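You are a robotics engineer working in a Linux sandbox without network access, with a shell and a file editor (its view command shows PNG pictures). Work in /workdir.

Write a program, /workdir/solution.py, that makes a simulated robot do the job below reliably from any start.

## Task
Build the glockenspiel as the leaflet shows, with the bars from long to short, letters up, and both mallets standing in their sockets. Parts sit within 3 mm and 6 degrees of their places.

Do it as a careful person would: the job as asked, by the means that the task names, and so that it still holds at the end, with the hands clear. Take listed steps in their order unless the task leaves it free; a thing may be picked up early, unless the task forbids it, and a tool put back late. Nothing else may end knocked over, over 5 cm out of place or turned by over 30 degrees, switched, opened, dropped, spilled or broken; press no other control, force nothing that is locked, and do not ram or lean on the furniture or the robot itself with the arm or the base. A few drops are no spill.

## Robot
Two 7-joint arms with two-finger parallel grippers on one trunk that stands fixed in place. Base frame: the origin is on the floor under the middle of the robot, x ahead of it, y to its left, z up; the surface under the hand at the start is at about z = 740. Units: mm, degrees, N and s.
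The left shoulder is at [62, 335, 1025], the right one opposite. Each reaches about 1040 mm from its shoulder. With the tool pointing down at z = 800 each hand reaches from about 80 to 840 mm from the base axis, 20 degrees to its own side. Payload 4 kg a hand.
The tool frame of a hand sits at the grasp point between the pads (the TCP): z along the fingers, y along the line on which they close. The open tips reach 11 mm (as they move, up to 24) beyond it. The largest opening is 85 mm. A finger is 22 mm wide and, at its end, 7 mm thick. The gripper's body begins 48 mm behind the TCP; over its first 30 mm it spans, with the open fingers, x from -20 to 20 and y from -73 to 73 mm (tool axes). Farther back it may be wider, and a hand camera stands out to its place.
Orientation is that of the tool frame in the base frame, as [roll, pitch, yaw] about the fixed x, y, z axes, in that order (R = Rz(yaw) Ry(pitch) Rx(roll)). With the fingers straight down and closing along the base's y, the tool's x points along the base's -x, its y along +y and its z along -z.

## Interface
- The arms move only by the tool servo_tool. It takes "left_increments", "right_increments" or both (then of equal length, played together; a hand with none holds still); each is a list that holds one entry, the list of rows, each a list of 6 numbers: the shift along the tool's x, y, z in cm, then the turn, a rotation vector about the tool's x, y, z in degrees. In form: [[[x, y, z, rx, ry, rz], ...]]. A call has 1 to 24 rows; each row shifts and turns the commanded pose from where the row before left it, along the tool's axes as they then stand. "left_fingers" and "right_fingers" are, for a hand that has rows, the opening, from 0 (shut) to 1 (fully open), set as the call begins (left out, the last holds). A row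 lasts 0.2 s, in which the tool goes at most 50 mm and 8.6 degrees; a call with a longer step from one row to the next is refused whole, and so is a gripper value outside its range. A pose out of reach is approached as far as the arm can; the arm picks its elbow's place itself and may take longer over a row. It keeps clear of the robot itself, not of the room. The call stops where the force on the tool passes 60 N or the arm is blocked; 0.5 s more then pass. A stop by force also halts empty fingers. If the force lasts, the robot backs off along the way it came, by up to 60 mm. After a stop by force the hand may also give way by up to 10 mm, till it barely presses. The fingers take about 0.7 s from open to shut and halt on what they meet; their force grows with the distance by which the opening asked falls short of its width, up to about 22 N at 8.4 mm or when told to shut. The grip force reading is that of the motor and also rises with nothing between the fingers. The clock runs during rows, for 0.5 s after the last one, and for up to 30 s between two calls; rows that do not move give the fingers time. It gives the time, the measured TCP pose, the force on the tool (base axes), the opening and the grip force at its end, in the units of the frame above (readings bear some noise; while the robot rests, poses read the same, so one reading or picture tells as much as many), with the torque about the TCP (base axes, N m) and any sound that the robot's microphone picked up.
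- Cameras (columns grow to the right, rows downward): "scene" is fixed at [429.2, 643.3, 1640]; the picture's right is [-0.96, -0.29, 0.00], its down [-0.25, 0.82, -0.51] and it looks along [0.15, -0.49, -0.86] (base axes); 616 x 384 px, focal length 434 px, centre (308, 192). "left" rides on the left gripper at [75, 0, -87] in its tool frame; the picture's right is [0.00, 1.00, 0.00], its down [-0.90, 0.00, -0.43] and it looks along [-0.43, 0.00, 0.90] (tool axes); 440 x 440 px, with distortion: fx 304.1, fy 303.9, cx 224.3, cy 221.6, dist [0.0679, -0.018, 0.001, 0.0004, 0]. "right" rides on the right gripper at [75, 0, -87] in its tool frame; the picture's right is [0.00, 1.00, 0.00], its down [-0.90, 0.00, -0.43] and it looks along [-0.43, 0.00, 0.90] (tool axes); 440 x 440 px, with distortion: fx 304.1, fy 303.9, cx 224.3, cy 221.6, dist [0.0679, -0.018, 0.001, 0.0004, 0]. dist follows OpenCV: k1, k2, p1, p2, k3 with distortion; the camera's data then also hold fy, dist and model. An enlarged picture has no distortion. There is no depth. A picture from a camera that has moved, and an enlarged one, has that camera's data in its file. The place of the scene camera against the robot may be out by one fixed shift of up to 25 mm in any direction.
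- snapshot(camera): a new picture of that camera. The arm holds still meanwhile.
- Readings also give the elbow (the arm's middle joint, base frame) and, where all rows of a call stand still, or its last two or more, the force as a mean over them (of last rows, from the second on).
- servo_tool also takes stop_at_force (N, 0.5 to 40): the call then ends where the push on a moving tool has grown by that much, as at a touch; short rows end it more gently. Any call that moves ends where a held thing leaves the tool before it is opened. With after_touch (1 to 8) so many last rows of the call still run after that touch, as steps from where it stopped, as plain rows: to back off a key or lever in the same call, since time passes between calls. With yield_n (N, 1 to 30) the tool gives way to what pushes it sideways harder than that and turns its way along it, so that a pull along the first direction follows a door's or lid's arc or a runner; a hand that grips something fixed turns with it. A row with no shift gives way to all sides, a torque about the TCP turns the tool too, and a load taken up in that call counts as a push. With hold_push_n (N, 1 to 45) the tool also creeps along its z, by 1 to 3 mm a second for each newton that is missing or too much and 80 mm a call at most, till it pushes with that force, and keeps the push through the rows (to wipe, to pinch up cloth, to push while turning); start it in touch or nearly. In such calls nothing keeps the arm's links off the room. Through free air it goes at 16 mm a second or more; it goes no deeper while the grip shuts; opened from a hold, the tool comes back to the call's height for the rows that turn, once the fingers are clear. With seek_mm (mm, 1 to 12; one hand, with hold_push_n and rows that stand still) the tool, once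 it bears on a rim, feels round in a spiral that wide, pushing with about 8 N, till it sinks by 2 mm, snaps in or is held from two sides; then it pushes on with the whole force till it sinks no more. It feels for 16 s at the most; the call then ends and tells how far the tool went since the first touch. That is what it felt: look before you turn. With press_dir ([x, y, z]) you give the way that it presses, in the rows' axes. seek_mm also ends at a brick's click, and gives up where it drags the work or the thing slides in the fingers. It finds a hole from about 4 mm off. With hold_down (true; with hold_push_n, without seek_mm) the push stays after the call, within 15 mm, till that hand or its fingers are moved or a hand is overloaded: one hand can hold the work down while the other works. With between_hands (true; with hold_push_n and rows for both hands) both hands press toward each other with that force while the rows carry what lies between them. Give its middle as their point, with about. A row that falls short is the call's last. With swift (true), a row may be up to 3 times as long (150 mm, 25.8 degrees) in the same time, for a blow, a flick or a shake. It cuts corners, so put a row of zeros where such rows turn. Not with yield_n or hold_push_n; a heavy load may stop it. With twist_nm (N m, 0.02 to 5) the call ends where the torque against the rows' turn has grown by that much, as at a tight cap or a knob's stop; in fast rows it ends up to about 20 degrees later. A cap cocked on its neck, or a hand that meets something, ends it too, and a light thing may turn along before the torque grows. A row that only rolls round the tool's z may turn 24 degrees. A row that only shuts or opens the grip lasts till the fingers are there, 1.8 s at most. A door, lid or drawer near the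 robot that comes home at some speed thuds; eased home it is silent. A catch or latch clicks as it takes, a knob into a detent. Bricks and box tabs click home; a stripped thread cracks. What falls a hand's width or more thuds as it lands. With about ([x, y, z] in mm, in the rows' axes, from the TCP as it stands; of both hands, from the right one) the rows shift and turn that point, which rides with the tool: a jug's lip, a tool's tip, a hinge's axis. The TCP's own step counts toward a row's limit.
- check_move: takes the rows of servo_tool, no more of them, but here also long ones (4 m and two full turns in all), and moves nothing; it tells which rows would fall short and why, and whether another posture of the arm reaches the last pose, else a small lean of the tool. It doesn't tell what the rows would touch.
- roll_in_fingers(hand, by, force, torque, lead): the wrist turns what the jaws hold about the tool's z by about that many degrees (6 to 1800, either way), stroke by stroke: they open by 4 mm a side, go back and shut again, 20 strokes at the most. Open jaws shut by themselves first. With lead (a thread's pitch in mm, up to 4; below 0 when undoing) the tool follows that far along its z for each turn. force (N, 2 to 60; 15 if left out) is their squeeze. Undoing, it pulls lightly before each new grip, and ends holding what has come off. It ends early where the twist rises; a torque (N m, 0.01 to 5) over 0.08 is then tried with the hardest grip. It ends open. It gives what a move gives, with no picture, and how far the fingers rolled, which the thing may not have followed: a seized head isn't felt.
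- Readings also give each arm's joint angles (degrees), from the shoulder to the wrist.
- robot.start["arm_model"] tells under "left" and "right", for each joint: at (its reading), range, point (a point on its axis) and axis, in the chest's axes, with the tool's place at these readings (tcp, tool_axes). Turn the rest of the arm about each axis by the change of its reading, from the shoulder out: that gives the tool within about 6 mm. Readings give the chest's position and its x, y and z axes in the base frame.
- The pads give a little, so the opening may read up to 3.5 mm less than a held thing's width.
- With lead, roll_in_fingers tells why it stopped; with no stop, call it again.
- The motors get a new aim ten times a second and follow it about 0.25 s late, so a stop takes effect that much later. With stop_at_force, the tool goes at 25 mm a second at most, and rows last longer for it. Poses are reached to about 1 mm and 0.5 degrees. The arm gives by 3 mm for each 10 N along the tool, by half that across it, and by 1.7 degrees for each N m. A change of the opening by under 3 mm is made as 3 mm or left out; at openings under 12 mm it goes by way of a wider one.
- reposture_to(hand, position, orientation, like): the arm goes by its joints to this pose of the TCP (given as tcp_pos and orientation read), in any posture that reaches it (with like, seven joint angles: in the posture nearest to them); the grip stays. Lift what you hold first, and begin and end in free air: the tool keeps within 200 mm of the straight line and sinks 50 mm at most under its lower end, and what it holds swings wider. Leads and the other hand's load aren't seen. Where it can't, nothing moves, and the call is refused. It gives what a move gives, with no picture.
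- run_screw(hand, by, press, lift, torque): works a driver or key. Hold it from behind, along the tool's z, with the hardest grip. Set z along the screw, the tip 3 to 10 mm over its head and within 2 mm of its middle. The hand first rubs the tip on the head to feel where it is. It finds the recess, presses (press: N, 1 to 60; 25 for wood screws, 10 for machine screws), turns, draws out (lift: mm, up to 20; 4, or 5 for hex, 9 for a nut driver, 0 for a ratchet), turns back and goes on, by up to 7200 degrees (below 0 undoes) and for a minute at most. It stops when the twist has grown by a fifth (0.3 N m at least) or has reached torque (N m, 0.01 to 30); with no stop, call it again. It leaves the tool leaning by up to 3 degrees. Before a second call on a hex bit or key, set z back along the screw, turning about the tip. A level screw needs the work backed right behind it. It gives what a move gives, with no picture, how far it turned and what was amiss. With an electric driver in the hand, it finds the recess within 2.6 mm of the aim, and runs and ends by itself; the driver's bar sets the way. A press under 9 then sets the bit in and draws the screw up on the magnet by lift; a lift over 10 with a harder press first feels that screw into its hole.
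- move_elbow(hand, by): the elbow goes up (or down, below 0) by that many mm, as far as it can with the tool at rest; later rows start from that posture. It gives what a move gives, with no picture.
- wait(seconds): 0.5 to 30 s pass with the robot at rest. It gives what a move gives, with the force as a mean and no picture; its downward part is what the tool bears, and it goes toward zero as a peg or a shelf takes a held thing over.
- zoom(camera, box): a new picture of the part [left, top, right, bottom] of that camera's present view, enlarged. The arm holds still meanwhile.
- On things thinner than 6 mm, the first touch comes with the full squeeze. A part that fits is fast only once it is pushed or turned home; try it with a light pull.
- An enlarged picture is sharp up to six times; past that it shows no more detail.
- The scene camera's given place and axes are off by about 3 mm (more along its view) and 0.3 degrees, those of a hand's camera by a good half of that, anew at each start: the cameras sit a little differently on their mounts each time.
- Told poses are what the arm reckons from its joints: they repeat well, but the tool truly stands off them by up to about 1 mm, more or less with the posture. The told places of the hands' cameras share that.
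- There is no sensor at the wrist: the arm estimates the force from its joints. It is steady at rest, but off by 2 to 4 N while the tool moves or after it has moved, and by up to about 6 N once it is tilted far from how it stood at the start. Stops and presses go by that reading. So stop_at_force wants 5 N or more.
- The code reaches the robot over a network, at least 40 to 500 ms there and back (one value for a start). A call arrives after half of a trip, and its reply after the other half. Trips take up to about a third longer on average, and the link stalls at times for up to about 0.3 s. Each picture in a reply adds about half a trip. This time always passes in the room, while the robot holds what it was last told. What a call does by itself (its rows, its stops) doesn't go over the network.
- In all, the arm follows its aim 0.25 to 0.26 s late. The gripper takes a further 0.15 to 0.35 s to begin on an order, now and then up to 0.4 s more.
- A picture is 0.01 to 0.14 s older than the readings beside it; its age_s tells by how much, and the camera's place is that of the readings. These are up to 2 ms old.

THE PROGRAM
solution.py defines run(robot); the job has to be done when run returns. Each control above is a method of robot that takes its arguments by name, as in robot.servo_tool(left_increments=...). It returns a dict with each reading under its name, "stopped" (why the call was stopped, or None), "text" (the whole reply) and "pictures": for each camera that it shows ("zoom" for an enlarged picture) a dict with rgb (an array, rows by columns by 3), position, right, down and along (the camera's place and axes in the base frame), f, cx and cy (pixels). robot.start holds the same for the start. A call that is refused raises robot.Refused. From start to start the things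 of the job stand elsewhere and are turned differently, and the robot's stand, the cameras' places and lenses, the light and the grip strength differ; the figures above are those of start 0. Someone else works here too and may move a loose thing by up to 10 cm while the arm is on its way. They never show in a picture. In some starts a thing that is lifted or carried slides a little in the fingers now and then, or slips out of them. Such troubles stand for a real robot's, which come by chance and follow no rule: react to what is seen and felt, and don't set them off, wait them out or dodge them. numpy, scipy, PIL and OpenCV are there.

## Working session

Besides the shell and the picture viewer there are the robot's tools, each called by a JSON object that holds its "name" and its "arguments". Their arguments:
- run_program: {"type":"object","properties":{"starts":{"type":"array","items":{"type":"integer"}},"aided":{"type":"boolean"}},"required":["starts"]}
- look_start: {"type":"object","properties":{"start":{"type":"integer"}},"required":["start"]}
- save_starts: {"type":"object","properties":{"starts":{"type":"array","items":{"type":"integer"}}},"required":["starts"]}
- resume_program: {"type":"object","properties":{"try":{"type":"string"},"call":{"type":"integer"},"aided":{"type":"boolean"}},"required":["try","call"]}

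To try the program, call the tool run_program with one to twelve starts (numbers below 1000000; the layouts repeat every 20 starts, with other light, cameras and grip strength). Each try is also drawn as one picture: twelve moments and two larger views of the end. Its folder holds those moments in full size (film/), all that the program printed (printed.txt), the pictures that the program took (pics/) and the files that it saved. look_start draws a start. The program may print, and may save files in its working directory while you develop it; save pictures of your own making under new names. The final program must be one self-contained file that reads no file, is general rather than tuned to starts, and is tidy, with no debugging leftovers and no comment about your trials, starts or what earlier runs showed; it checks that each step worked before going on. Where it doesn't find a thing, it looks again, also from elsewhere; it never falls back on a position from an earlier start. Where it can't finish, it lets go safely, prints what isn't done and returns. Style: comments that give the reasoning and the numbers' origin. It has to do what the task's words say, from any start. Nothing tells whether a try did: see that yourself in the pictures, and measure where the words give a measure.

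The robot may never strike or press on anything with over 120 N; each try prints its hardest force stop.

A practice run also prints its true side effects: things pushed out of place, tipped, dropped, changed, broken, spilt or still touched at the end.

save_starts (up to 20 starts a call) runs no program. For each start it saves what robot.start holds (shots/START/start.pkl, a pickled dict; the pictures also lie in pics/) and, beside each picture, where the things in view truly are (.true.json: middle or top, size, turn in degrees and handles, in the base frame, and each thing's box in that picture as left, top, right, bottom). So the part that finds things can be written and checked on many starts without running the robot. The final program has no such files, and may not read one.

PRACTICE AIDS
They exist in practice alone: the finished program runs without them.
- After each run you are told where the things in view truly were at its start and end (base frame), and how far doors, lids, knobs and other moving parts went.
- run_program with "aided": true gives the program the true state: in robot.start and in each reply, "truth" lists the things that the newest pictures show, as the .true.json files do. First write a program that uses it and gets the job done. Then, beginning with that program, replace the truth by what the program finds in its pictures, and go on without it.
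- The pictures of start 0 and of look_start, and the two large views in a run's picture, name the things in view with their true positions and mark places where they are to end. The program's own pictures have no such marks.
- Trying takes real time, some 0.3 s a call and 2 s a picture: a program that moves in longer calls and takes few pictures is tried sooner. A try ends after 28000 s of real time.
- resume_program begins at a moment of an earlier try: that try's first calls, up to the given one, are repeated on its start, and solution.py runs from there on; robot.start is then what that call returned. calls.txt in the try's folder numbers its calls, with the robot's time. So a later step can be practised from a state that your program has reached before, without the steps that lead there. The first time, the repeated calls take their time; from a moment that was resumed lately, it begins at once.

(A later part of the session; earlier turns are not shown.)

```bash
cd /workdir && ls && cat build.sh && wc -l src/* && cat src/1_parts.py
```

```text
__pycache__
build.sh
pics
runs
shots
solution.py
src
start0
tmp
#!/bin/bash
# build.sh [dev [run start call]]
cd /workdir; cat src/[1-9]_*.py > solution.py
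[ "$1" = dev ] && cat src/debug.py >> solution.py
[ -n "$2" ] && echo "RESUME = ('/workdir/runs/$(printf %03d $2)_start$3', $4)" >> solution.py
python3 -m py_compile solution.py
  312 src/1_parts.py
  294 src/2_vision.py
  179 src/3_arm.py
  636 src/4_build.py
   98 src/debug.py
 1519 total
"""Builds the glockenspiel in the leaflet's order: two pin rails, eleven bars, two mallets.

Every fit has about half a millimetre of play, less than the error of the cameras' mounts.  So
the hand that holds a part also looks at it and at its place in one picture: the errors are the
same for both and drop out of the short move that is left.

Units are mm, degrees and N.  A pose is a 4 x 4 matrix.  A part's x runs along its length, its y
across it, where the fingers close, and its z up.
"""
from itertools import product

import cv2
import numpy as np
from scipy.spatial.transform import Rotation

TABLE = 740.0           # height of the table, from the robot's description
MAT, RIBS = 6.0, 14.0   # tops of the mats and of the ribs that the parts lie on, over the table

# The kit's sizes, measured in enlarged pictures taken from several sides.
PITCH = 24.5                                    # from pin to pin
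WALL_TOP, DOWEL_TOP, DOWEL_X = 30.5, 47.0, 141.6
SOCKETS, SOCKET_TOP, SOCKET_DEPTH = ((85.15, 77.5), (129.85, 77.5)), 38.0, 31.0
RAIL_TOP, FELT_TOP, PIN_TOP = 12.0, 13.9, 29.0  # over the rail's underside
BAR_WIDTH, BAR_THICK = 20.0, 4.0
NODE = 0.276                                    # a bar's holes lie this share of its length off its middle
HEAD_AT, HEAD_RADIUS, SHAFT_RADIUS = 165.0, 9.4, 3.0    # from the mallet's tip
SPREAD = NODE * 5 / PITCH                       # slope of a rail: each bar is 5 mm shorter than the last
RAIL_Y = NODE * 105                             # half the rails' distance under the middle bar

# Hue (degrees), its tolerance, and the ranges of saturation and brightness, once the table is white.
COLOURS = {
    'red': (1, 9, (.42, 1.1), (.1, 9)), 'orange': (26, 8, (.64, 1.1), (.2, 9)),
    'yellow': (49, 9, (.55, 1.1), (.2, 9)), 'green': (125, 22, (.33, 1.1), (.12, 9)),
    'teal': (184, 15, (.42, 1.1), (.12, 9)), 'blue': (222, 13, (.42, 1.1), (.12, 9)),
    'purple': (267, 20, (.33, 1.1), (.12, 9)), 'pale': (36, 14, (.13, .5), (.3, 9)),
    'brown': (15, 16, (.14, .75), (.08, .52)), 'dark': (0, 999, (-1, 2), (-1, .24)),
    'vivid': (0, 999, (.27, 1.1), (.1, 9)),
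}
# Mixes of red, green and blue that fall off outwards at an edge; all zero stands for any change.
WARM, DARK, LIGHT, ANY = (.7, 0, -.7), (-.58, -.58, -.58), (.58, .58, .58), (0, 0, 0)


# ---------------------------------------------------------------- poses

def pose(x=0.0, y=0.0, z=0.0, yaw=0.0, pitch=0.0, roll=0.0):
    out = np.eye(4)
    out[:3, :3] = Rotation.from_euler('xyz', [roll, pitch, yaw], degrees=True).as_matrix()
    out[:3, 3] = x, y, z
    return out


def nudge(step):
    """The pose of a shift and a rotation vector, given as six numbers."""
    out = pose(*step[:3])
    out[:3, :3] = Rotation.from_rotvec(step[3:], degrees=True).as_matrix()
    return out


def offset(a, b):
    """The six numbers that nudge pose a onto pose b, in a's axes."""
    d = np.linalg.inv(a) @ b
    return np.r_[d[:3, 3], Rotation.from_matrix(d[:3, :3]).as_rotvec(degrees=True)]


def apply(at, points):
    return np.asarray(points, float) @ at[:3, :3].T + at[:3, 3]


def raised(at, height):
    return pose(z=height) @ at


def heading(at):
    """Where x points on the table.  Taken from y, which stays level however far a hand leans."""
    level = np.cross(at[:3, 1], [0, 0, 1 if at[2, 2] > 0 else -1])
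    return np.degrees(np.arctan2(level[1], level[0]))


def levelled(at, flat=False):
    """The pose without its roll, and if `flat` without its slope too."""
    slope = 0 if flat else np.degrees(np.arcsin(-at[2, 0]))
    return pose(*at[:3, 3], np.degrees(np.arctan2(at[1, 0], at[0, 0])), slope)


def aslant(at):
    return at[2, 2] < np.cos(np.radians(7))     # twice what two wide views can tell


def wrap(angle):
    return (angle + 180) % 360 - 180


def unit(v):
    v = np.asarray(v, float)
    return v / (np.linalg.norm(v, axis=-1, keepdims=True) + 1e-12)


# ---------------------------------------------------------------- shapes of the parts
# An outline is an array with a row per point: place, tangent, outward direction, colour mix.

def box(x, y, z, at=np.eye(4)):
    """A solid from its three spans, as (pose of its middle, half sizes)."""
    spans = np.array([x, y, z], float)
    return at @ pose(*spans.mean(1)), np.abs(spans[:, 1] - spans[:, 0]) / 2


def line(a, b, outward, mix, gap=3.0):
    a, b = np.array(a, float), np.array(b, float)
    n = max(2, int(np.linalg.norm(b - a) / gap))
    points = a + (b - a) * ((np.arange(n) + .5) / n)[:, None]
    return np.hstack([points, np.tile(np.r_[unit(b - a), outward, mix], (n, 1))])


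def arc(centre, radius, mix, n, start=(1, 0, 0), normal=(0, 0, 1), span=360):
    """Part of a circle, reaching equally far to both sides of the direction `start`."""
    u = unit(start)
    v = np.cross(unit(normal), u)
    a = np.radians(span * ((np.arange(n) + .5) / n - .5))[:, None]
    radial = np.cos(a) * u + np.sin(a) * v
    return np.hstack([np.array(centre) + radius * radial, np.cos(a) * v - np.sin(a) * u, radial, np.tile(mix, (n, 1))])


def rod(a, b, radius, eye, mix, gap=3.0):
    """The two flanks of a cylinder as the eye sees them."""
    a, b = np.array(a, float), np.array(b, float)
    side = unit(np.cross(b - a, eye - a))
    return np.vstack([line(a + s * radius * side, b + s * radius * side, s * side, mix, gap) for s in (1, -1)])


def slab(half_x, half_y, low, high, eye, mix, corner=1.0):
    """Rim of a plate.  Where the eye sees a side face, that face's lower edge is the rim."""
    rows = []
    for s in (1, -1):
        z = low if s * eye[1] > half_y else high
        rows.append(line((corner - half_x, s * half_y, z), (half_x - corner, s * half_y, z), (0, s, 0), mix))
        z = low if s * eye[0] > half_x else high
        rows.append(line((s * half_x, corner - half_y, z), (s * half_x, half_y - corner, z), (s, 0, 0), mix, 1.0))
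    return np.vstack(rows)


def moved(outline, at):
    turn = at[:3, :3].T
    return np.hstack([apply(at, outline[:, :3]), outline[:, 3:6] @ turn, outline[:, 6:9] @ turn, outline[:, 9:]])


def tint(colour):
    """The mix that measures how much of this colour a pixel has, whatever its grey."""
    rgb = cv2.cvtColor(np.float32([[[COLOURS[colour][0], 1, 1]]]), cv2.COLOR_HSV2RGB)[0, 0]
    return unit(rgb - rgb.mean())


class Shape:
    """solids: boxes that hide what is behind them.  patches: (colour, boxes), as seen from above.
    rests: heights of the origin when it lies on ribs, table or mat.  slope: its pitch on the table.
    flips, depth: the headings of a hand that takes it, and how far its tips go under the origin.
    landing: its pose as it is let go, in the axes of the pose that it then settles in."""
    solids = patches = holes = ()
    pinned, flips, slope, landing = False, (0, 180), 0.0, np.eye(4)

    def outline(self, eye):
        raise NotImplementedError

    def outline_at(self, at, eye, fitted=False):
        """Once a part is fitted, pins fill its holes and hide their rims."""
        rims = [] if fitted else [arc((x, 0, self.hole_top), self.hole_radius, self.hole_mix, 12) for x, _, _ in self.holes]
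        return moved(np.vstack([self.outline(apply(np.linalg.inv(at), eye)), *rims]), at)

    @property
    def ends(self):
        reach = [middle[0, 3] + s * half[0] for middle, half in self.solids for s in (1, -1)]
        return np.array([(min(reach), 0, 0), (max(reach), 0, 0)])

    def solids_at(self, at):
        return [(at @ middle, half) for middle, half in self.solids]


class Bar(Shape):
    """Origin in the middle of the underside; x towards the top of the letter."""
    width, depth, turns, rests = BAR_WIDTH, 4.5, np.arange(0, 180, 3), (RIBS, 0, MAT)

    def __init__(self, index):
        self.index, self.length = index, 130 - 5 * index
        self.colour = ('red', 'orange', 'yellow', 'green', 'teal', 'blue', 'purple')[index % 7]
        self.letter = 'CDEFGAB'[index % 7]
        self.name = f'{self.length} mm {self.colour} bar'
        self.holes = np.array([(s * NODE * self.length, 0, 0) for s in (1, -1)])
        self.hole_top, self.hole_radius, self.hole_mix = BAR_THICK, 2.45, -tint(self.colour)
        self.solids = [box((-self.length / 2, self.length / 2), (-10, 10), (0, BAR_THICK))]
        self.patches = [(self.colour, self.solids)]
        # Its place on the frame, with the letter upright for a player who has the long bars on the left.
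        self.seat = pose((index - 5) * PITCH, 0, WALL_TOP + FELT_TOP, yaw=90)

    def outline(self, eye):
        return slab(self.length / 2, BAR_WIDTH / 2, .3, BAR_THICK - .3, eye, tint(self.colour), corner=3)


class Rail(Shape):
    """Origin in the middle of the underside.  The two rails are alike, and so are their ends."""
    name, width, turns, rests = 'pin rail', 13.8, np.arange(0, 180, 1.5), (RIBS, 0, MAT)
    depth = -2          # the tips have to stay over the wall that the rail comes to lie on
    pins, pinned = np.arange(-5, 6) * PITCH * np.hypot(1, SPREAD), True
    holes = np.array([(s * DOWEL_X * np.hypot(1, SPREAD), 0, 0) for s in (1, -1)])
    hole_top, hole_radius, hole_mix = RAIL_TOP, 3.25, DARK
    solids = [box((-152.5, 152.5), (-6.9, 6.9), (0, RAIL_TOP))]
    patches = [('red', [box((-134.8, 134.8), (-5, 5), (RAIL_TOP, FELT_TOP))])]
    seats = [pose(0, s * RAIL_Y, WALL_TOP, yaw=-s * np.degrees(np.arctan(SPREAD))) for s in (1, -1)]

    def outline(self, eye):
        rows = [slab(134.8, 5, RAIL_TOP, FELT_TOP, eye, tint('red'))]
        for x in self.pins:
            away = np.array([x - eye[0], -eye[1], 0]) + 1e-6
            rows.append(arc((x, 0, PIN_TOP - 1.3), 1.9, DARK, 5, away, span=150))    # under the tip's chamfer
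            rows.append(rod((x, 0, FELT_TOP), (x, 0, PIN_TOP - 2), 1.9, eye, DARK))
        return np.vstack(rows)


class RailByPin(Rail):
    """A rail that is taken by its middle pin, which is free whatever lies beside the rail."""
    width, flips, depth = 3.8, (90, 270), -FELT_TOP - 2


class FallenRail(Shape):
    """A rail on its side, with the pins along y.  Origin under the middle of its wooden body."""
    width = 3.8         # it is taken by its middle pin
    name, turns, rests, pinned = 'fallen pin rail', np.arange(0, 360, 1.5), (RIBS, 0, MAT), True
    rail = pose(0, -RAIL_TOP / 2, Rail.width / 2, roll=-90)     # the upright rail's axes
    solids = Rail().solids_at(rail)
    # Set on the edge of its base, 20 degrees short of upright (it would tip over at 43), it rights itself.
    landing = pose(0, Rail.width / 2, roll=-20) @ pose(0, -Rail.width / 2) @ np.linalg.inv(rail)
    patches = [('brown', solids), ('dark', [box((x - 2, x + 2), (9, 23), (5, 9)) for x in Rail.pins])]

    def outline(self, eye):
        body = slab(152.5, RAIL_TOP / 2, .3, Rail.width - .3, eye, WARM)
        body[np.abs(body[:, 6]) > .5, 9:] = ANY     # the ends are often grey with glare
        rows = [body[body[:, 7] < .5]]      # the felt blurs the pins' side
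        root, tip, z = FELT_TOP - RAIL_TOP / 2, PIN_TOP - RAIL_TOP / 2, Rail.width / 2
        for x in Rail.pins:
            rows += [rod((x, root + 2, z), (x, tip - 2, z), 1.9, eye, DARK), line((x - 1, tip, z), (x + 1, tip, z), (0, 1, 0), DARK)]
        return np.vstack(rows)


class Mallet(Shape):
    """Origin on the shaft, at the grip; x towards the head."""
    name, width, depth, turns = 'mallet', 2 * SHAFT_RADIUS, 9.5, np.arange(0, 360, 2)
    rests, slope = (RIBS + SHAFT_RADIUS, 6.9, MAT + 6.9), -2.2      # off the ribs, the head props the shaft up
    tip, head = np.array([-100.0, 0, 0]), np.array([HEAD_AT - 100, 0, 0])    # held near its balance point
    # The solids are inscribed in shaft and head, or they would hide the mallet's own outline.
    solids = [box((tip[0] + 4, head[0]), (-2, 2), (-2, 2)), box((head[0] - 5.4, head[0] + 5.4), (-5.4, 5.4), (-5.4, 5.4))]
    patches = [('pale', [box((tip[0], head[0] - 10), (-3, 3), (-1, 1))]),
               ('red', [box((head[0] - 8, head[0] + 8), (-8, 8), (-1, 1))])]

    def outline(self, eye):
        sight = self.head - eye
        ball = arc(self.head, HEAD_RADIUS, tint('red'), 36, np.cross(sight, (0, 1, 0)), sight)
        end = self.tip + (.7, 0, 0)                 # the tip is rounded off
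        far_side = np.cross((1, 0, 0), np.cross(eye - end, (1, 0, 0))) * np.sign(end[0] - eye[0])
        cap = arc(end, SHAFT_RADIUS - .2, ANY, 12, far_side, (1, 0, 0), span=110)
        cap[:, 6:9] = (-1, 0, 0)
        return np.vstack([ball, cap, rod(self.tip + (2, 0, 0), self.head - (12, 0, 0), SHAFT_RADIUS, eye, ANY)])


class Foot(Shape):
    """The lower end of an upright mallet, as far as it shows.  Origin on its axis, at the top of the socket."""
    name = "mallet's foot"

    def outline(self, eye):
        return np.vstack([arc((0, 0, .6), SHAFT_RADIUS - .1, LIGHT, 16, eye * (1, 1, 0), span=150),
                          rod((0, 0, 1), (0, 0, 12), SHAFT_RADIUS, eye, LIGHT, 1.0)])


class Frame(Shape):
    """The frame and what has been put on it.  Origin on the table, under the middle bar; x towards
    the short bars, y towards the sockets."""
    name, turns, rests = 'frame', np.arange(0, 360, 3), (0,)

    def __init__(self):
        self.fitted = []        # (part, its pose on the frame)

    @property
    def solids(self):
        walls = [box((-152, 152), (-6.5 * s, 10.2 * s), (-WALL_TOP, -.5), seat) for s, seat in zip((1, -1), Rail.seats)]
        return walls + self.posts + [solid for part, at in self.fitted for solid in part.solids_at(at)]

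    @property
    def posts(self):
        return [box((x - 7, x + 7), (y - 7, y + 7), (SOCKET_TOP - 18, SOCKET_TOP - 1)) for x, y in SOCKETS]

    @property
    def patches(self):
        trough_and_plate = [box((-152, 152), (-28, 28), (0, 5)), box((74, 142), (28, 92), (0, 5))]
        return [('vivid', self.solids + trough_and_plate)]

    def outline(self, eye):
        rows = []
        for s, bare in ((1, len(self.fitted) < 1), (-1, len(self.fitted) < 2)):
            for end, out, mix in ((152.7, 1, WARM), (133, -1, LIGHT)):
                y = RAIL_Y - SPREAD * s * end - 8
                rows.append(line((s * end, -y, WALL_TOP - .2), (s * end, y, WALL_TOP - .2), (s * out, 0, 0), mix, 1.5))
            # The sockets' plate blurs a wall's outer edge, and a rail covers its inner one.
            for ends, y, out, mix in (((-151, 70 if s > 0 else 151), 10.7, 1, WARM), ((-131, 131), -7, -1, LIGHT))[:1 + bare]:
                a, b = ((x, s * (RAIL_Y - SPREAD * x + y), WALL_TOP - .2) for x in ends)
                rows.append(line(a, b, (0, s * out, 0), mix))
        for x, y in SOCKETS:
            away = np.array([x - eye[0], y - eye[1], 0])
            rows.append(arc((x, y, SOCKET_TOP), 10.3, DARK, 18, away, span=190))
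            if not any(np.allclose(at[:2, 3], (x, y)) for _, at in self.fitted):
                rows.append(arc((x, y, SOCKET_TOP - .5), 3.7, DARK, 12))
        # Bars and mallets have play, which would blur a close measurement.
        kinds = (Rail, Bar) if eye[2] > 300 else Rail
        return np.vstack(rows + [part.outline_at(at, eye, fitted=True) for part, at in self.fitted if isinstance(part, kinds)])
```

```bash
cd /workdir && cat src/2_vision.py
```

```text
# ---------------------------------------------------------------- seeing

def finger_reach(opening):
    """How far the finger tips stand beyond the TCP; they swing back on an arc as they open."""
    return float(np.interp(opening, [0, 20, 30, 43, 60, 85], [24.2, 24.0, 23.4, 22.2, 19.2, 11.0]))


def gripper_solids(tool, opening):
    """Pads, finger backs, links and palm, a little enlarged, for what they hide from the camera."""
    tip, gap = finger_reach(opening), opening / 2
    solids = [box((-21, 21), (-75, 75), (-78, -47), tool)]
    for s in (1, -1):
        solids += [box((-11.5, 11.5), (s * (gap + .3), s * (gap + 8)), (tip - 38, tip + .5), tool),
                   box((-9, 9), (s * (gap + 3), s * (gap + 18)), (tip - 50, tip - 6), tool),
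                   box((-16, 16), (s * (gap / 2 + 3), s * (gap + 48)), (-48, tip - 42), tool)]
    return solids


class Picture:
    """A hand camera's picture as a plain pinhole view, with the colour cast taken out."""

    def __init__(self, shot, white, blockers):
        self.f, self.centre = shot['f'], np.array([shot['cx'], shot['cy']], float)
        rgb = np.asarray(shot['rgb'])
        if shot.get('dist') is not None:
            lens = np.array([[self.f, 0, shot['cx']], [0, shot.get('fy', self.f), shot['cy']], [0, 0, 1]])
            ideal = lens.copy()
            ideal[1, 1] = self.f
            maps = cv2.initUndistortRectifyMap(lens, np.array(shot['dist']), None, ideal, rgb.shape[1::-1], cv2.CV_32F)
            rgb = cv2.remap(rgb, *maps, cv2.INTER_CUBIC)
        self.rgb = (rgb / (255 * white)).astype(np.float32)
        self.size = np.array(rgb.shape[1::-1])
        self.eye = np.array(shot['position'], float)
        self.axes = np.array([shot['right'], shot['down'], shot['along']], float)
        self.blockers = blockers
        self.stale = []         # places that this picture shows a part at, which has since gone
        self.hsv = cv2.cvtColor(cv2.GaussianBlur(self.rgb, (0, 0), .7), cv2.COLOR_RGB2HSV)

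    def project(self, points):
        local = (points - self.eye) @ self.axes.T
        return self.centre + self.f * local[..., :2] / np.maximum(local[..., 2:], 1)

    def sample(self, image, points):
        """The image's values at a 2-D array of points in space."""
        return cv2.remap(image, self.project(points).astype(np.float32), None, cv2.INTER_LINEAR)

    def slid(self, at, height):
        """The pose at another height on the same line of sight."""
        return pose(*(height - at[2, 3]) * (self.eye - at[:3, 3]) / (self.eye[2] - at[2, 3])) @ at

    def likeness(self, colour):
        """For each pixel, from 0 to 1, how well it has this colour."""
        hue, spread, *ranges = COLOURS[colour]
        like = np.clip(2 - np.abs(wrap(self.hsv[..., 0] - hue)) / spread * 1.5, 0, 1)
        for channel, (low, high) in zip((1, 2), ranges):
            value = self.hsv[..., channel]
            like *= np.clip(np.minimum(value - low, high - value) / .08 + .5, 0, 1)
        return like.astype(np.float32)

    def shows(self, points, solids=()):
        """Which points lie inside the picture with none of the solids in the line of sight."""
        uv = self.project(points)
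        clear = ((uv > 8) & (uv < self.size - 9)).all(1)
        start = points + 2 * unit(self.eye - points)    # off the surface that the point itself lies on
        for middle, half in [*self.blockers, *solids]:
            back = np.linalg.inv(middle)
            a = apply(back, start)
            ray = apply(back, self.eye) - a + 1e-9
            near, far = np.sort([(-half - a) / ray, (half - a) / ray], axis=0)
            clear &= np.maximum(near.max(1), 0) > np.minimum(far.min(1), 1)
        return clear

    def edges(self, shape, at, solids):
        """Visible outline points: in the shape's axes, in the picture, their outward normals, their mixes."""
        outline = shape.outline_at(at, self.eye)
        outline = outline[self.shows(outline[:, :3], [*solids, *shape.solids_at(at)])]
        points = outline[:, :3]
        uv = self.project(points)
        normal = unit(self.project(points + .1 * outline[:, 3:6]) - uv)[:, ::-1] * (1, -1)
        normal *= np.sign(((self.project(points + .1 * outline[:, 6:9]) - uv) * normal).sum(1))[:, None]
        return apply(np.linalg.inv(at), points), uv, normal, outline[:, 9:]


def contrast(fall, mix):
    """Strength of an edge from the fall of red, green and blue across it."""
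    return np.where(mix.any(-1), (fall * mix).sum(-1), .7 * np.linalg.norm(fall, axis=-1))


def search(picture, shape, count):
    """Rough poses (x, y, yaw): where the shape's colours fill its footprint and stop around it."""
    cell = 2.5
    xs, ys = np.arange(120, 950, cell), np.arange(-680, 680, cell)      # all that the arms can reach
    layers = []
    for colour, boxes in shape.patches:
        z = TABLE + shape.rests[0] + np.mean([middle[2, 3] for middle, _ in boxes])
        grid = np.stack([*np.meshgrid(xs, ys), np.full((len(ys), len(xs)), z)], -1)
        layers.append(picture.sample(cv2.GaussianBlur(picture.likeness(colour), (0, 0), .8), grid))
    corners = np.array([(1, 1, 0), (1, -1, 0), (-1, -1, 0), (-1, 1, 0)])
    prints = [np.array([apply(middle, corners * half)[:, :2] for middle, half in boxes]) / cell
              for _, boxes in shape.patches]
    reach = int(max(np.linalg.norm(p, axis=2).max() for p in prints)) + 8
    best, best_turn = np.zeros_like(layers[0]), np.zeros_like(layers[0])
    for turn in shape.turns:
        score = 0
        for layer, quads in zip(layers, prints):
            inside = np.zeros((2 * reach + 1,) * 2, np.uint8)
            for quad in quads @ pose(yaw=turn)[:2, :2].T + reach:
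                cv2.fillConvexPoly(inside, np.int32(np.round(quad * 16)), 1, shift=4)
            around = cv2.dilate(inside, np.ones((9, 9), np.uint8)) - cv2.dilate(inside, np.ones((3, 3), np.uint8))
            score = score + cv2.filter2D(layer, -1, np.float32(inside / inside.sum() - around / around.sum()),
                                         borderType=cv2.BORDER_CONSTANT) / len(layers)
        best_turn[score > best] = turn
        best = np.maximum(best, score)
    found = []
    while len(found) < count and best.max() > .2:       # a fifth of a clean match is worth a closer look
        row, column = np.unravel_index(best.argmax(), best.shape)
        found.append(pose(xs[column], ys[row], TABLE + shape.rests[0], best_turn[row, column]))
        for quad in prints[0] @ found[-1][:2, :2].T + (column, row):    # the next one has to lie elsewhere
            cv2.fillConvexPoly(best, np.int32(quad), 0)
            cv2.polylines(best, [np.int32(quad)], True, 0, 7)
    if isinstance(shape, FallenRail):       # its shadow is as dark as its pins
        found += [at @ pose(yaw=180) for at in found]
    return found


def stepped(at, steps, points):
    """Where a shape's points come to lie for each of many steps (rows of six numbers) from a pose."""
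    turns = at[:3, :3] @ Rotation.from_rotvec(steps[:, 3:], degrees=True).as_matrix()
    return points @ turns.transpose(0, 2, 1) + apply(at, steps[:, :3])[:, None]


def edge_scores(picture, shape, at, steps, solids=()):
    """For each step from the pose, from 0 to 1, how much contrast there is on the outline."""
    points, _, normal, mix = picture.edges(shape, at, solids)
    if len(points) < 10:
        return np.zeros(len(steps))
    keep = slice(None, None, len(points) // 200 + 1)
    uv = picture.project(stepped(at, steps, points[keep])).astype(np.float32)
    soft = cv2.GaussianBlur(picture.rgb, (0, 0), 1.3)
    inner, outer = (cv2.remap(soft, uv + np.float32(s * normal[keep]), None, cv2.INTER_LINEAR, borderMode=cv2.BORDER_REPLICATE)
                    for s in (-1.5, 1.5))
    return np.tanh(np.maximum(contrast(inner - outer, mix[keep]), 0) / .08).mean(1)     # no strong edge outvotes the rest


def colour_scores(picture, shape, at, steps):
    """For each step from the pose, how well the shape's colours reach up to its rim and stop there."""
    along, ends = np.linspace(-1, 1, 12), np.linspace(-.7, .7, 4)
    kinds = [np.array([(x, y, 1) for x in along for y in (-1, 1)]), np.array([(x, y, 1) for x in (-1, 1) for y in ends])]
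    score = np.zeros(len(steps))
    for colour, boxes in shape.patches:
        layer = cv2.GaussianBlur(picture.likeness(colour), (0, 0), 1.5)
        for rim in kinds:       # sides and ends count alike
            inner, outer = (np.vstack([apply(middle, rim * (half + (grow, grow, 0))) for middle, half in boxes]) for grow in (-2, 3))
            seen = picture.shows(apply(at, outer))
            if seen.any():
                score += (picture.sample(layer, stepped(at, steps, inner[seen]))
                          - picture.sample(layer, stepped(at, steps, outer[seen]))).mean(1)
    return score / (2 * len(shape.patches))


def align(picture, shape, at, ranges, solids=()):
    """Tries a grid of poses within +- ranges (six numbers); gives the one with most contrast on the outline."""
    points, uv, _, _ = picture.edges(shape, at, solids)
    if len(points) < 10:
        return at
    axes = []
    for k, span in enumerate(ranges):       # steps that move the outline by about two pixels
        speed = np.percentile(np.linalg.norm(picture.project(apply(at @ nudge(np.eye(6)[k]), points)) - uv, axis=1), 80)
        axes.append(np.linspace(-span, span, 2 * min(int(np.ceil(span * speed / 2)), 14) + 1))
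    steps = np.stack(np.meshgrid(*axes), -1).reshape(-1, 6)
    return at @ nudge(steps[edge_scores(picture, shape, at, steps, solids).argmax()])


def fit(picture, shape, at, doubts, solids=()):
    """Pulls the outline onto the nearest edges.  doubts: how far off each of the six numbers may be.
    Gives the pose and its quality: the share of the visible outline that then lies on an edge.  The long
    sides alone would also match a part that is shifted or longer, so ends and holes are counted apart."""
    start, prior = at, 1 / np.maximum(doubts, 1e-3) ** 2
    soft = cv2.GaussianBlur(picture.rgb, (0, 0), .6)
    for window in (4, 3, 2.5, 2.5, 2.5):    # pixels searched to each side
        points, uv, normal, mix = picture.edges(shape, at, solids)
        if len(points) < 25:
            return start, 0.0
        ticks = np.arange(-window - 1, window + 1.01, .25)
        profile = cv2.remap(soft, np.float32(uv[:, None] + normal[:, None] * ticks[:, None]), None, cv2.INTER_CUBIC)
        strength, ticks = contrast(profile[:, :-8] - profile[:, 8:], mix[:, None]), ticks[4:-4]
        peak = strength.argmax(1)
        found = (strength.max(1) > .025) & (peak > 0) & (peak < len(ticks) - 1)     # stands out from the grain
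        before, top, after = (strength[np.arange(len(peak)), np.clip(peak + k, 0, len(ticks) - 1)] for k in (-1, 0, 1))
        gaps = ticks[peak] + .125 * (after - before) / np.maximum(2 * top - before - after, 1e-6)
        slopes = np.transpose([((picture.project(apply(at @ nudge(step), points)) - uv) * normal).sum(1) / .01
                               for step in np.eye(6) * .01])
        step = np.zeros(6)
        for _ in range(8):      # stray edges lose their weight; neighbours err together, so each counts as 1 pixel
            weights = found / (1 + ((gaps - slopes @ step) / (window / 5)) ** 2)
            step = np.linalg.solve(slopes.T * weights @ slopes + np.diag(prior),
                                   slopes.T * weights @ gaps - prior * offset(start, at))
        at = at @ nudge(step)
    play = .5 * np.hypot(slopes[:, 0], slopes[:, 1])        # half a millimetre, in pixels
    good = found & (np.abs(gaps - slopes @ step) < .5 + play)
    crosswise = np.abs(slopes[:, 0]) > np.abs(slopes[:, 1])
    return at, float(min(good[kind].sum() / max(kind.sum(), 8) for kind in (crosswise, ~crosswise)))


def refine(picture, shape, at, ranges, doubts, solids=()):
    """Grid search, then fit.  A row of pins also matches one pin farther on, so that is tried too."""
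    shifts = (0, PITCH, -PITCH) if shape.pinned else (0,)
    return max((fit(picture, shape, align(picture, shape, at @ pose(x), ranges, solids), doubts, solids) for x in shifts),
               key=lambda found: found[1] + edge_scores(picture, shape, found[0], np.zeros((1, 6)), solids)[0])


def filled(picture, shape, at, solids=()):
    """The share of the shape's visible top that has its main colour, in its worst third."""
    colour, boxes = shape.patches[0]
    spots = np.stack(np.meshgrid(np.linspace(-.9, .9, 15), (-.5, .5), 1, indexing='ij'), -1).reshape(-1, 3)
    points = np.vstack([apply(at @ middle, spots * half) for middle, half in boxes])
    points = points[picture.shows(points, solids)]
    if len(points) < 6:
        return 0.0
    like = picture.sample(picture.likeness(colour), points[None])[0]
    return float(min(third.mean() for third in np.array_split(like, 3)))


def letter_side(picture, bar, at):
    """+1 or -1: whether the top of the bar's letter points along x or against it.  0: no letter shows."""
    up, left = np.meshgrid(np.arange(9, -9, -.25), np.arange(8, -8, -.25), indexing='ij')
    patch = picture.sample(picture.rgb, apply(at, np.stack([up, left, np.full_like(up, BAR_THICK)], -1)))
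    # White strokes show best in the channel that the bar lacks.  Whatever is wider than 6 mm is glare.
    ink = cv2.morphologyEx(cv2.GaussianBlur(patch.min(2), (0, 0), 1), cv2.MORPH_TOPHAT, np.ones((25, 25)))
    drawn = cv2.putText(np.zeros((80, 80), np.uint8), bar.letter, (15, 60), cv2.FONT_HERSHEY_SIMPLEX, 2, 255, 9)
    x, y, width, height = cv2.boundingRect(drawn)
    letter = cv2.resize(np.float32(drawn[y:y + height, x:x + width]), (round(47.5 * width / height), 44))     # 11 mm high
    letter = cv2.GaussianBlur(np.pad(letter, 6), (0, 0), 2)
    upright, turned = (cv2.matchTemplate(ink, view, cv2.TM_CCOEFF_NORMED).max() for view in (letter, letter[::-1, ::-1].copy()))
    return 0 if max(upright, turned) < .55 else 1 if upright >= turned else -1


def rating(picture, shape, at, quality):
    """A match's quality, lowered for wrong colours and for what is hidden: that may be something else."""
    in_view = picture.shows(shape.outline_at(at, picture.eye)[:, :3]).mean()
    return quality * (1 + in_view) / 2 * min(filled(picture, shape, at) / .5, 1)


def locate(picture, shape, count=3):
    """The poses at which this picture shows the shape lying flat, as (rating, pose)."""
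    found = []
    for rough in search(picture, shape, count):
        tries = []
        for rest in shape.rests:
            ranges = (20, 20, 0, 0, 0, 6) if isinstance(shape, Frame) else (14, 6, 0, 0, 0, 3)  # tall walls blur a footprint
            tries.append(refine(picture, shape, picture.slid(rough, TABLE + rest), ranges, (5, 5, 3, 0, 0, 3)))
            if tries[-1][1] > .85:
                break
        at, quality = max(tries, key=lambda t: t[1])
        found.append((rating(picture, shape, at, quality), at))
    return [(score, at) for score, at in found if score > .6]


def hunt(pictures, shape, count=4):
    """The poses at which two pictures agree on the shape, at any height and slope, as (rating, pose).
    Random poses are drawn along the first picture's line of sight, then again and again round the best ones."""
    found, random = [], np.random.default_rng(0)
    for rough in search(pictures[0], shape, count):
        sight = offset(rough, pictures[0].slid(rough, rough[2, 3] + 1))
        swing = np.degrees(2 / np.ptp(shape.ends[:, 0]))        # what moves an end by a millimetre
        steps = (random.normal(size=(4000, 6)) * (12, 2, 0, 0 if isinstance(shape, Mallet) else 6, 12 * swing, 4 * swing)
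                 + np.outer(random.uniform(0, 70, 4000) - shape.rests[0], sight))       # up to the tops of the pins
        at = rough
        for _ in range(12):
            scores = [colour_scores(picture, shape, at, steps) + edge_scores(picture, shape, at, steps) for picture in pictures]
            score = np.mean(scores, 0) + np.min(scores, 0)      # a match in one picture alone is worth little
            # Flat is likelier than aslant, and nothing lies in the table or floats over the pins.
            origin, up = stepped(at, steps, np.array([(0, 0, 0), (0, 0, 1)])).transpose(1, 0, 2)
            score -= .3 * np.linalg.norm((up - origin)[:, :2], axis=1)
            ends = stepped(at, steps, shape.ends)[..., 2].min(1) - TABLE
            score -= np.abs(ends - np.clip(ends, -4, 65)) / 10
            best = steps[np.argsort(-score)[:60]]
            start, at = at, at @ nudge(best[0])
            best = np.array([offset(at, start @ nudge(step)) for step in best])
            steps = random.multivariate_normal(np.zeros(6), best.T @ best / len(best), 1000)
            steps[0] = 0
        scores = [rating(picture, shape, *fit(picture, shape, at, (1, 1, 1, 1, 1, 1))) for picture in pictures]
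        found.append((np.mean(scores) * (min(scores) > .3), at if aslant(at) else levelled(at, flat=True)))
    return found


def white_point(rgb):
    """The camera's colour cast, from the white table that fills the brighter part of a wide view."""
    pixels = np.asarray(rgb, float).reshape(-1, 3)
    level = pixels.min(1)
    white = np.median(pixels[(level >= np.percentile(level, 75)) & (level <= np.percentile(level, 95))], axis=0)
    return white / white.mean()
```

```bash
cd /workdir && cat src/3_arm.py; cat src/debug.py
```

```text
# ---------------------------------------------------------------- moving

class Setback(Exception):
    """A step did not work; the part is looked for and tried again."""


class Arm:
    CAMERA = np.array([75, 0, -87])     # in the tool's axes, from the robot's description
    # Balls (x, y, z, radius) in the tool's axes that stand for knuckles, body, camera and wrist.
    BULK = np.array([(0, 35, -45, 24), (0, -35, -45, 24), (0, 0, -90, 42), (80, 0, -95, 30),
                     (50, 0, -190, 40), (0, 0, -200, 50), (0, 0, -310, 55)])

    def __init__(self, robot, side):
        self.robot, self.side = robot, side
        model = robot.start['arm_model'][side]
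        self.sense = np.sign(model['axis'][6][2])       # the arms are mirror images; the hands point down
        self.read(robot.start)
        self.aim = self.tool            # the commanded pose, from which the rows of each call go on
        joints = np.array([*model['point'], model['tcp']])
        self.shoulder = robot.start['chest position'] + joints[1] @ robot.start['chest axes']
        self.upper, self.fore, self.hand = np.linalg.norm(np.diff(joints[[1, 3, 5, 7]], axis=0), axis=1)
        self.white = white_point(robot.start['pictures'][side]['rgb'])
        self.mount = np.zeros(3)        # how far the camera is known to sit off its told place, in tool axes
        self.load = None                # (part, its pose in the tool's axes) while one is held

    def read(self, reply):
        roll, pitch, yaw = reply[f'{self.side}_orientation']
        self.tool = pose(*reply[f'{self.side}_tcp_pos'], yaw, pitch, roll)
        self.opening = reply[f'{self.side}_width']
        joints = reply[f'{self.side}_joint angles']
        self.bent_back = min(joints[1], joints[5]) < 0      # shoulder or wrist: their neighbours soon run out of turn
        self.last_joint = self.sense * joints[6]

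    def picture(self, shot):
        shot = dict(shot, position=shot['position'] + self.tool[:3, :3] @ self.mount)
        return Picture(shot, self.white, gripper_solids(self.tool, self.opening))

    def look(self, around=None):
        """A picture from this hand; or only the 80 pixels around a given one, enlarged."""
        if around is None:
            reply = self.robot.snapshot(camera=self.side)
        else:
            u, v = (int(c) for c in np.clip(around, 40, 399))
            reply = self.robot.zoom(camera=self.side, box=[u - 40, v - 40, u + 40, v + 40])
        if f'{self.side}_tcp_pos' in reply:
            self.read(reply)
        return self.picture(reply['pictures'][self.side if around is None else 'zoom'])

    def wrist(self, tool):
        return apply(tool, (0, 0, -self.hand)) - self.shoulder

    def bearing(self, tool):
        x, y, _ = self.wrist(tool)
        return np.degrees(np.arctan2(y, x))

    def twist(self, tool, near=0.0):
        """About what the last joint reads at this pose: the hand's heading against the arm's."""
        return near + wrap(heading(tool) - self.bearing(tool) - near)

    def strain(self, tool):
        """How awkward a pose is with the elbow up: 0 is easy, infinite is out of reach."""
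        wrist = self.wrist(tool)
        span = np.linalg.norm(wrist)
        spare = self.upper + self.fore - span
        if spare < 14 or span < 255:        # the elbow bends from 2 to 145 degrees; this leaves a margin
            return np.inf
        out = wrist / span
        along = (self.upper ** 2 - self.fore ** 2 + span ** 2) / (2 * span)
        elbow = along * out + np.sqrt(self.upper ** 2 - along ** 2) * unit((0, 0, 1) - out[2] * out)
        forearm = unit(wrist - elbow)
        bend = np.degrees(np.arccos(forearm @ tool[:3, 2]))
        roll = np.degrees(np.arccos(np.clip(unit(np.cross(forearm, tool[:3, 2])) @ unit(np.cross((0, 0, 1), out)), -1, 1)))
        if bend > 110 or roll > 115:        # the wrist bends up to 117; more roll means passing its dead centre
            return np.inf
        # Near these limits the arm follows less exactly, or has to swing its elbow aside.
        return (max(0, 45 - spare) / 10 + max(0, 310 - span) / 30 + max(0, 30 - bend) / 10 + max(0, roll - 70) / 20
                + max(0, abs(self.twist(tool)) - 135) / 15 + max(0, 60 - elbow[:2] @ unit(out[:2])) / 30)

    def way(self, a, b, stride, wound):
        """Evenly spaced poses from a to b, turning the way round that keeps the last joint in range."""
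        wound = self.twist(a, wound)
        target = self.twist(b, wound)
        if abs(target) > max(190, abs(wound) + 5):      # the joint ends at 175, and the elbow's swing adds some 20
            target = wrap(target)
        swing = target - wound + wrap(self.bearing(b) - self.bearing(a))
        rest = offset(pose(yaw=swing) @ a, b)[3:]
        count = int(max(np.linalg.norm(b[:3, 3] - a[:3, 3]) / stride, (abs(swing) + np.linalg.norm(rest)) / 8)) + 1
        poses = []
        for t in np.arange(1, count + 1) / count:
            poses.append(pose(yaw=swing * t) @ a @ nudge(np.r_[0, 0, 0, rest * t]))
            poses[-1][:3, 3] = a[:3, 3] + t * (b[:3, 3] - a[:3, 3])
        return poses, target

    def servo(self, poses, opening=None, **options):
        """One call through these poses.  Gives why it stopped, or None."""
        rows = [(offset(a, b) / (10, 10, 10, 1, 1, 1)).tolist() for a, b in zip([self.aim, *poses], poses)]
        options[f'{self.side}_increments'] = [rows]
        if opening is not None:
            options[f'{self.side}_fingers'] = float(np.clip(opening / 85, 0, 1))
        try:
            reply = self.robot.servo_tool(**options)
        except self.robot.Refused as refusal:
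            raise Setback(f'the {self.side} arm refused a move: {refusal}')
        self.read(reply)
        aim, lag = poses[-1], offset(poses[-1], self.tool)
        give = 10 if 'stop_at_force' in options else 4      # an arm that presses on something lags without failing
        if reply['stopped'] or np.linalg.norm(lag[:3]) > give or np.linalg.norm(lag[3:]) > 2:
            # The robot takes its command back to where the tool got to on the way.
            nearest = min([self.aim, *poses], key=lambda p: np.linalg.norm(offset(p, self.tool) * (1, 1, 1, 5, 5, 5)))
            aim = nearest if np.linalg.norm(offset(nearest, self.tool)[3:]) < .6 else self.tool
            aim = aim.copy()
            aim[:3, 3] = self.tool[:3, 3]
        self.aim = aim
        return reply['stopped']

    def move(self, *goals, opening=None):
        """Through free air, by way of each goal."""
        poses, wound = [self.aim], self.last_joint
        for goal in goals:
            more, wound = self.way(poses[-1], goal, 32 if self.load else 45, wound)
            poses += more
        calls = -(-(len(poses) - 1) // 24)
        for rows in np.array_split(np.array(poses[1:]), calls):
            stopped = self.servo(list(rows), opening)
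            self.check_load()
            miss = offset(self.aim, rows[-1])
            if not stopped and 0.01 < np.linalg.norm(miss * (1, 1, 1, 3, 3, 3)) < 20:     # a small miss can be made up
                stopped = self.servo([rows[-1]])
            if stopped or not np.allclose(self.aim, rows[-1]):
                raise Setback(f'the {self.side} arm fell short of a pose: {stopped or "out of reach"}')
        # After a stop the true command is known only to a millimetre; over many moves the readings tell it.
        self.aim = self.aim @ nudge(.2 * offset(self.aim, self.tool))

    def reposture(self, goal):
        """By the joints to this pose, into the plain posture with the elbow up."""
        like = [self.sense * self.bearing(goal), 10, 0, 100, 0, 70, self.sense * self.twist(goal)]
        angles = Rotation.from_matrix(goal[:3, :3]).as_euler('xyz', degrees=True)
        try:
            self.read(self.robot.reposture_to(hand=self.side, position=goal[:3, 3].tolist(), orientation=angles.tolist(),
                                              like=[float(angle) for angle in like]))
        except self.robot.Refused:
            return
        self.aim = self.tool

    def follow(self, poses, force=7):
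        """Slowly through these poses.  Tells whether something was touched first."""
        for first in range(0, len(poses), 24):
            if self.servo(poses[first:first + 24], stop_at_force=force):
                return True
        return False

    def feel(self, goal, stride, force=7):
        return self.follow(self.way(self.aim, goal, stride, self.last_joint)[0], force)

    def creep(self, goal, points):
        """Comes down the last 4 mm to the goal in short steps and steers out the joints' sticking (up to
        1 mm), so that the given points of the load stand true.  Gives the correction, in base axes."""
        wanted, trim = apply(goal, points), np.eye(4)
        middle, arms = pose(*wanted.mean(0)), (wanted - wanted.mean(0))[:, :2]
        for height in (4, 2, 0, 0, 0):
            if self.follow([trim @ raised(goal, height)]):
                self.check_load()
                raise Setback('something is in the way')
            errors = (wanted - apply(self.tool, points))[:, :2]
            if height == 0 and np.linalg.norm(errors, axis=1).max() < .55:      # the joints slip in steps of twice that
                break
            turn = np.degrees((arms[:, 0] * errors[:, 1] - arms[:, 1] * errors[:, 0]).sum() / ((arms ** 2).sum() + 1))
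            trim = middle @ pose(*.5 * errors.mean(0), 0, yaw=.5 * turn) @ np.linalg.inv(middle) @ trim
        return trim

    def grip(self, opening):
        self.servo([self.aim], opening)

    def check_load(self):
        if self.load and self.opening < self.load[0].width / 2:
            part, self.load = self.load[0], None
            raise Setback(f'the {part.name} slipped out of the fingers')




# ================= development hooks (not part of the final program)
import pickle as _pk, sys as _sys, traceback as _tb, builtins as _bi, time as _time
_L = open('log.txt', 'w'); _N = [0]; _ST = {'t': 0, 'calls': 0, 'truth': None}
def _log(*a):
    _bi.print('%5.0f' % _ST['t'], *a, file=_L, flush=True)
def print(*a):
    _log('PRINT', *a); _bi.print(*a)
def _desc(s): return (type(s).__name__, getattr(s, 'index', None), [(_desc(p), a) for p, a in getattr(s, 'fitted', [])])
def _mk(d): return globals()[d[0]](*([d[1]] if d[1] is not None else []))
def _f(v): return '[' + ' '.join('%.2f' % x for x in v) + ']'
def _p(T): return '[%.1f %.1f %.1f|%.1f %.1f %.1f]' % (*T[:3, 3], *Rotation.from_matrix(T[:3, :3]).as_euler('xyz', degrees=True))
_look = Arm.look
def _look2(self, around=None):
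    pic = _look(self, around); _N[0] += 1; pic.n = _N[0]
    d = dict(pic.__dict__); d['rgb'] = np.float16(d['rgb']); d.pop('hsv'); d['tool'] = self.tool; d['opening'] = self.opening
    _pk.dump(d, open('p%03d.pkl' % pic.n, 'wb')); _log('look', pic.n, self.side, _p(self.tool), self.opening)
    return pic
Arm.look = _look2
_fit = fit; _FITS = []
def fit(picture, shape, at, doubts, solids=()):
    out, q = _fit(picture, shape, at, doubts, solids); n = getattr(picture, 'n', 0); fr = _sys._getframe(1)
    while fr.f_code.co_name in ('refine', '<genexpr>', '<listcomp>'): fr = fr.f_back
    who = fr.f_code.co_name
    if who not in ('locate', 'hunt'): _log('  fit', n, who, shape.name, 'q=%.2f' % q, _p(out), 'moved', _f(offset(at, out)))
    _FITS.append((n, who, _desc(shape), at, out, q, list(solids), doubts))
    return out, q
_servo = Arm.servo
def _servo2(self, poses, opening=None, **o):
    s = _servo(self, poses, opening, **o); r = self._reply
    _log('servo', _ST['calls'], _sys._getframe(1).f_code.co_name, self.side[0], len(poses), _p(self.tool), 'lag', _f(offset(poses[-1], self.tool)), 'w', self.opening,
         'F', r[self.side + '_contact_force'], 'q', [int(x) for x in r[self.side + '_joint angles']], 'ey', int(r[self.side + '_elbow'][1]), s or '', [l for l in r['text'].split('\n') if 'sound' in l or 'heard' in l] or '')
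    return s
Arm.servo = _servo2
_read = Arm.read
def _read2(self, reply):
    self._reply = reply; _ST['t'] = reply.get('t', _ST['t']); _read(self, reply)
Arm.read = _read2
def _trace(name):
    f = getattr(Builder, name)
    def g(self, *a, **k):
        if name in ('put_on', 'insert'):
            _ST.setdefault('states', {})[_ST['calls']] = _pk.dumps(dict(frame_at=self.frame_at, fitted=[(_desc(p), x) for p, x in self.frame.fitted], back=self.back, active=self.active and self.active.side,
                arms=[dict(mount=m.mount, white=m.white, aim=m.aim, load=m.load and (_desc(m.load[0]), m.load[1])) for m in self.arms], start={k: v for k, v in _ST['start'].items() if k != 'pictures'}))
            _log('STATE', _ST['calls'], name)
        _log('>>', name, *[getattr(x, 'name', getattr(x, 'side', '')) for x in a]); r = f(self, *a, **k)
        if name == 'see_load': _log('   held', _p(a[0].load[1]), 'mount', _f(a[0].mount))
        elif name == 'free_spots': _log('   plan spots', len(r), r and _p(r[0]))
        elif name == 'plan': _log('   plan', r and r[0].side, r and _p(r[1]))
        elif isinstance(r, (bool, np.bool_)): _log('<<', name, r)
        return r
    setattr(Builder, name, g)
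for _n in ('put_on', 'inspect', 'lay_down', 'turn_over', 'find', 'shift', 'seize', 'free_spots', 'shows_seated', 'thread', 'park', 'pick', 'insert', 'seated', 'see_load', 'plan', 'survey'): _trace(_n)
class _Count:
    def __init__(s, r): s.r = r; s.start = r.start; s.Refused = r.Refused
    def __getattr__(s, k):
        f = getattr(s.r, k)
        def g(**a):
            _ST['calls'] += 1; r = f(**a)
            if r.get('truth'): _ST['truth'] = r['truth']
            return r
        return g
_insert = Builder.insert
def _insert2(self, arm, part, seat, attempt):
    n = len(self.frame.fitted)
    if 'DROPS' in globals() and n in DROPS and n not in _ST.setdefault('dropped', set()):
        _ST['dropped'].add(n); rng = np.random.default_rng(int(abs(self.frame_at[0, 3]) * 1000) + n)
        hold = np.linalg.inv(arm.load[1]); turn = self.placing(arm, part, seat, hold)[1]
        goal = self.outlook(part, self.frame_at @ seat @ turn @ hold)
        way = arm.way(*(lifted(t, self.safe_height(arm)) for t in (arm.aim, goal)), 10, arm.last_joint)[0] + [goal]
        k = min(len(way) - 1, int(len(way) * rng.uniform(.0, 1.25)))
        arm.move(lifted(arm.aim, self.safe_height(arm)), way[k]); _log('DROP', k, len(way), _p(arm.tool @ arm.load[1]))
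        arm.servo([arm.aim], part.width + 14); arm.servo([arm.aim], 0); arm.check_load()
    return _insert(self, arm, part, seat, attempt)
Builder.insert = _insert2
_hunt = hunt
def hunt(pictures, shape, count=4):
    r = _hunt(pictures, shape, count); _log('  hunt', [p.n for p in pictures], shape.name, *['%.2f %s' % (q, _p(a)) for q, a in r if q > .3]); return r
_run = run
def run(robot):
    t0 = _time.time()
    robot = _Count(robot)
    if 'RESUME' in globals():
        S = _pk.loads(_pk.load(open(RESUME[0] + '/states.pkl', 'rb'))[RESUME[1]]); _ST['calls'] = RESUME[1]
        st = dict(S['start']); st.update(robot.wait(seconds=.5)); st['pictures'] = {h: robot.snapshot(camera=h)['pictures'][h] for h in ('left', 'right')}
        robot.start = st; init = Builder.__init__
        def init2(self, r):
            init(self, r); self.frame_at, self.back = S['frame_at'], S['back']; self.frame.fitted = [(_mk(d), x) for d, x in S['fitted']]
            for m, d in zip(self.arms, S['arms']):
                m.mount, m.white, m.aim, m.load = d['mount'], d['white'], d['aim'], d['load'] and (_mk(d['load'][0]), d['load'][1])
                if m.side == S['active']: self.active = m
            self.sights = []; self.standing = [x for p, x in self.frame.fitted if isinstance(p, Mallet)]
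        Builder.__init__ = init2
    _ST['start'] = robot.start
    try: _run(robot)
    except Exception: _log(_tb.format_exc()); _bi.print(_tb.format_exc()[-150:])
    _pk.dump(_FITS, open('fits.pkl', 'wb')); _pk.dump(_ST.get('states'), open('states.pkl', 'wb')); _log('real', _time.time() - t0)
```

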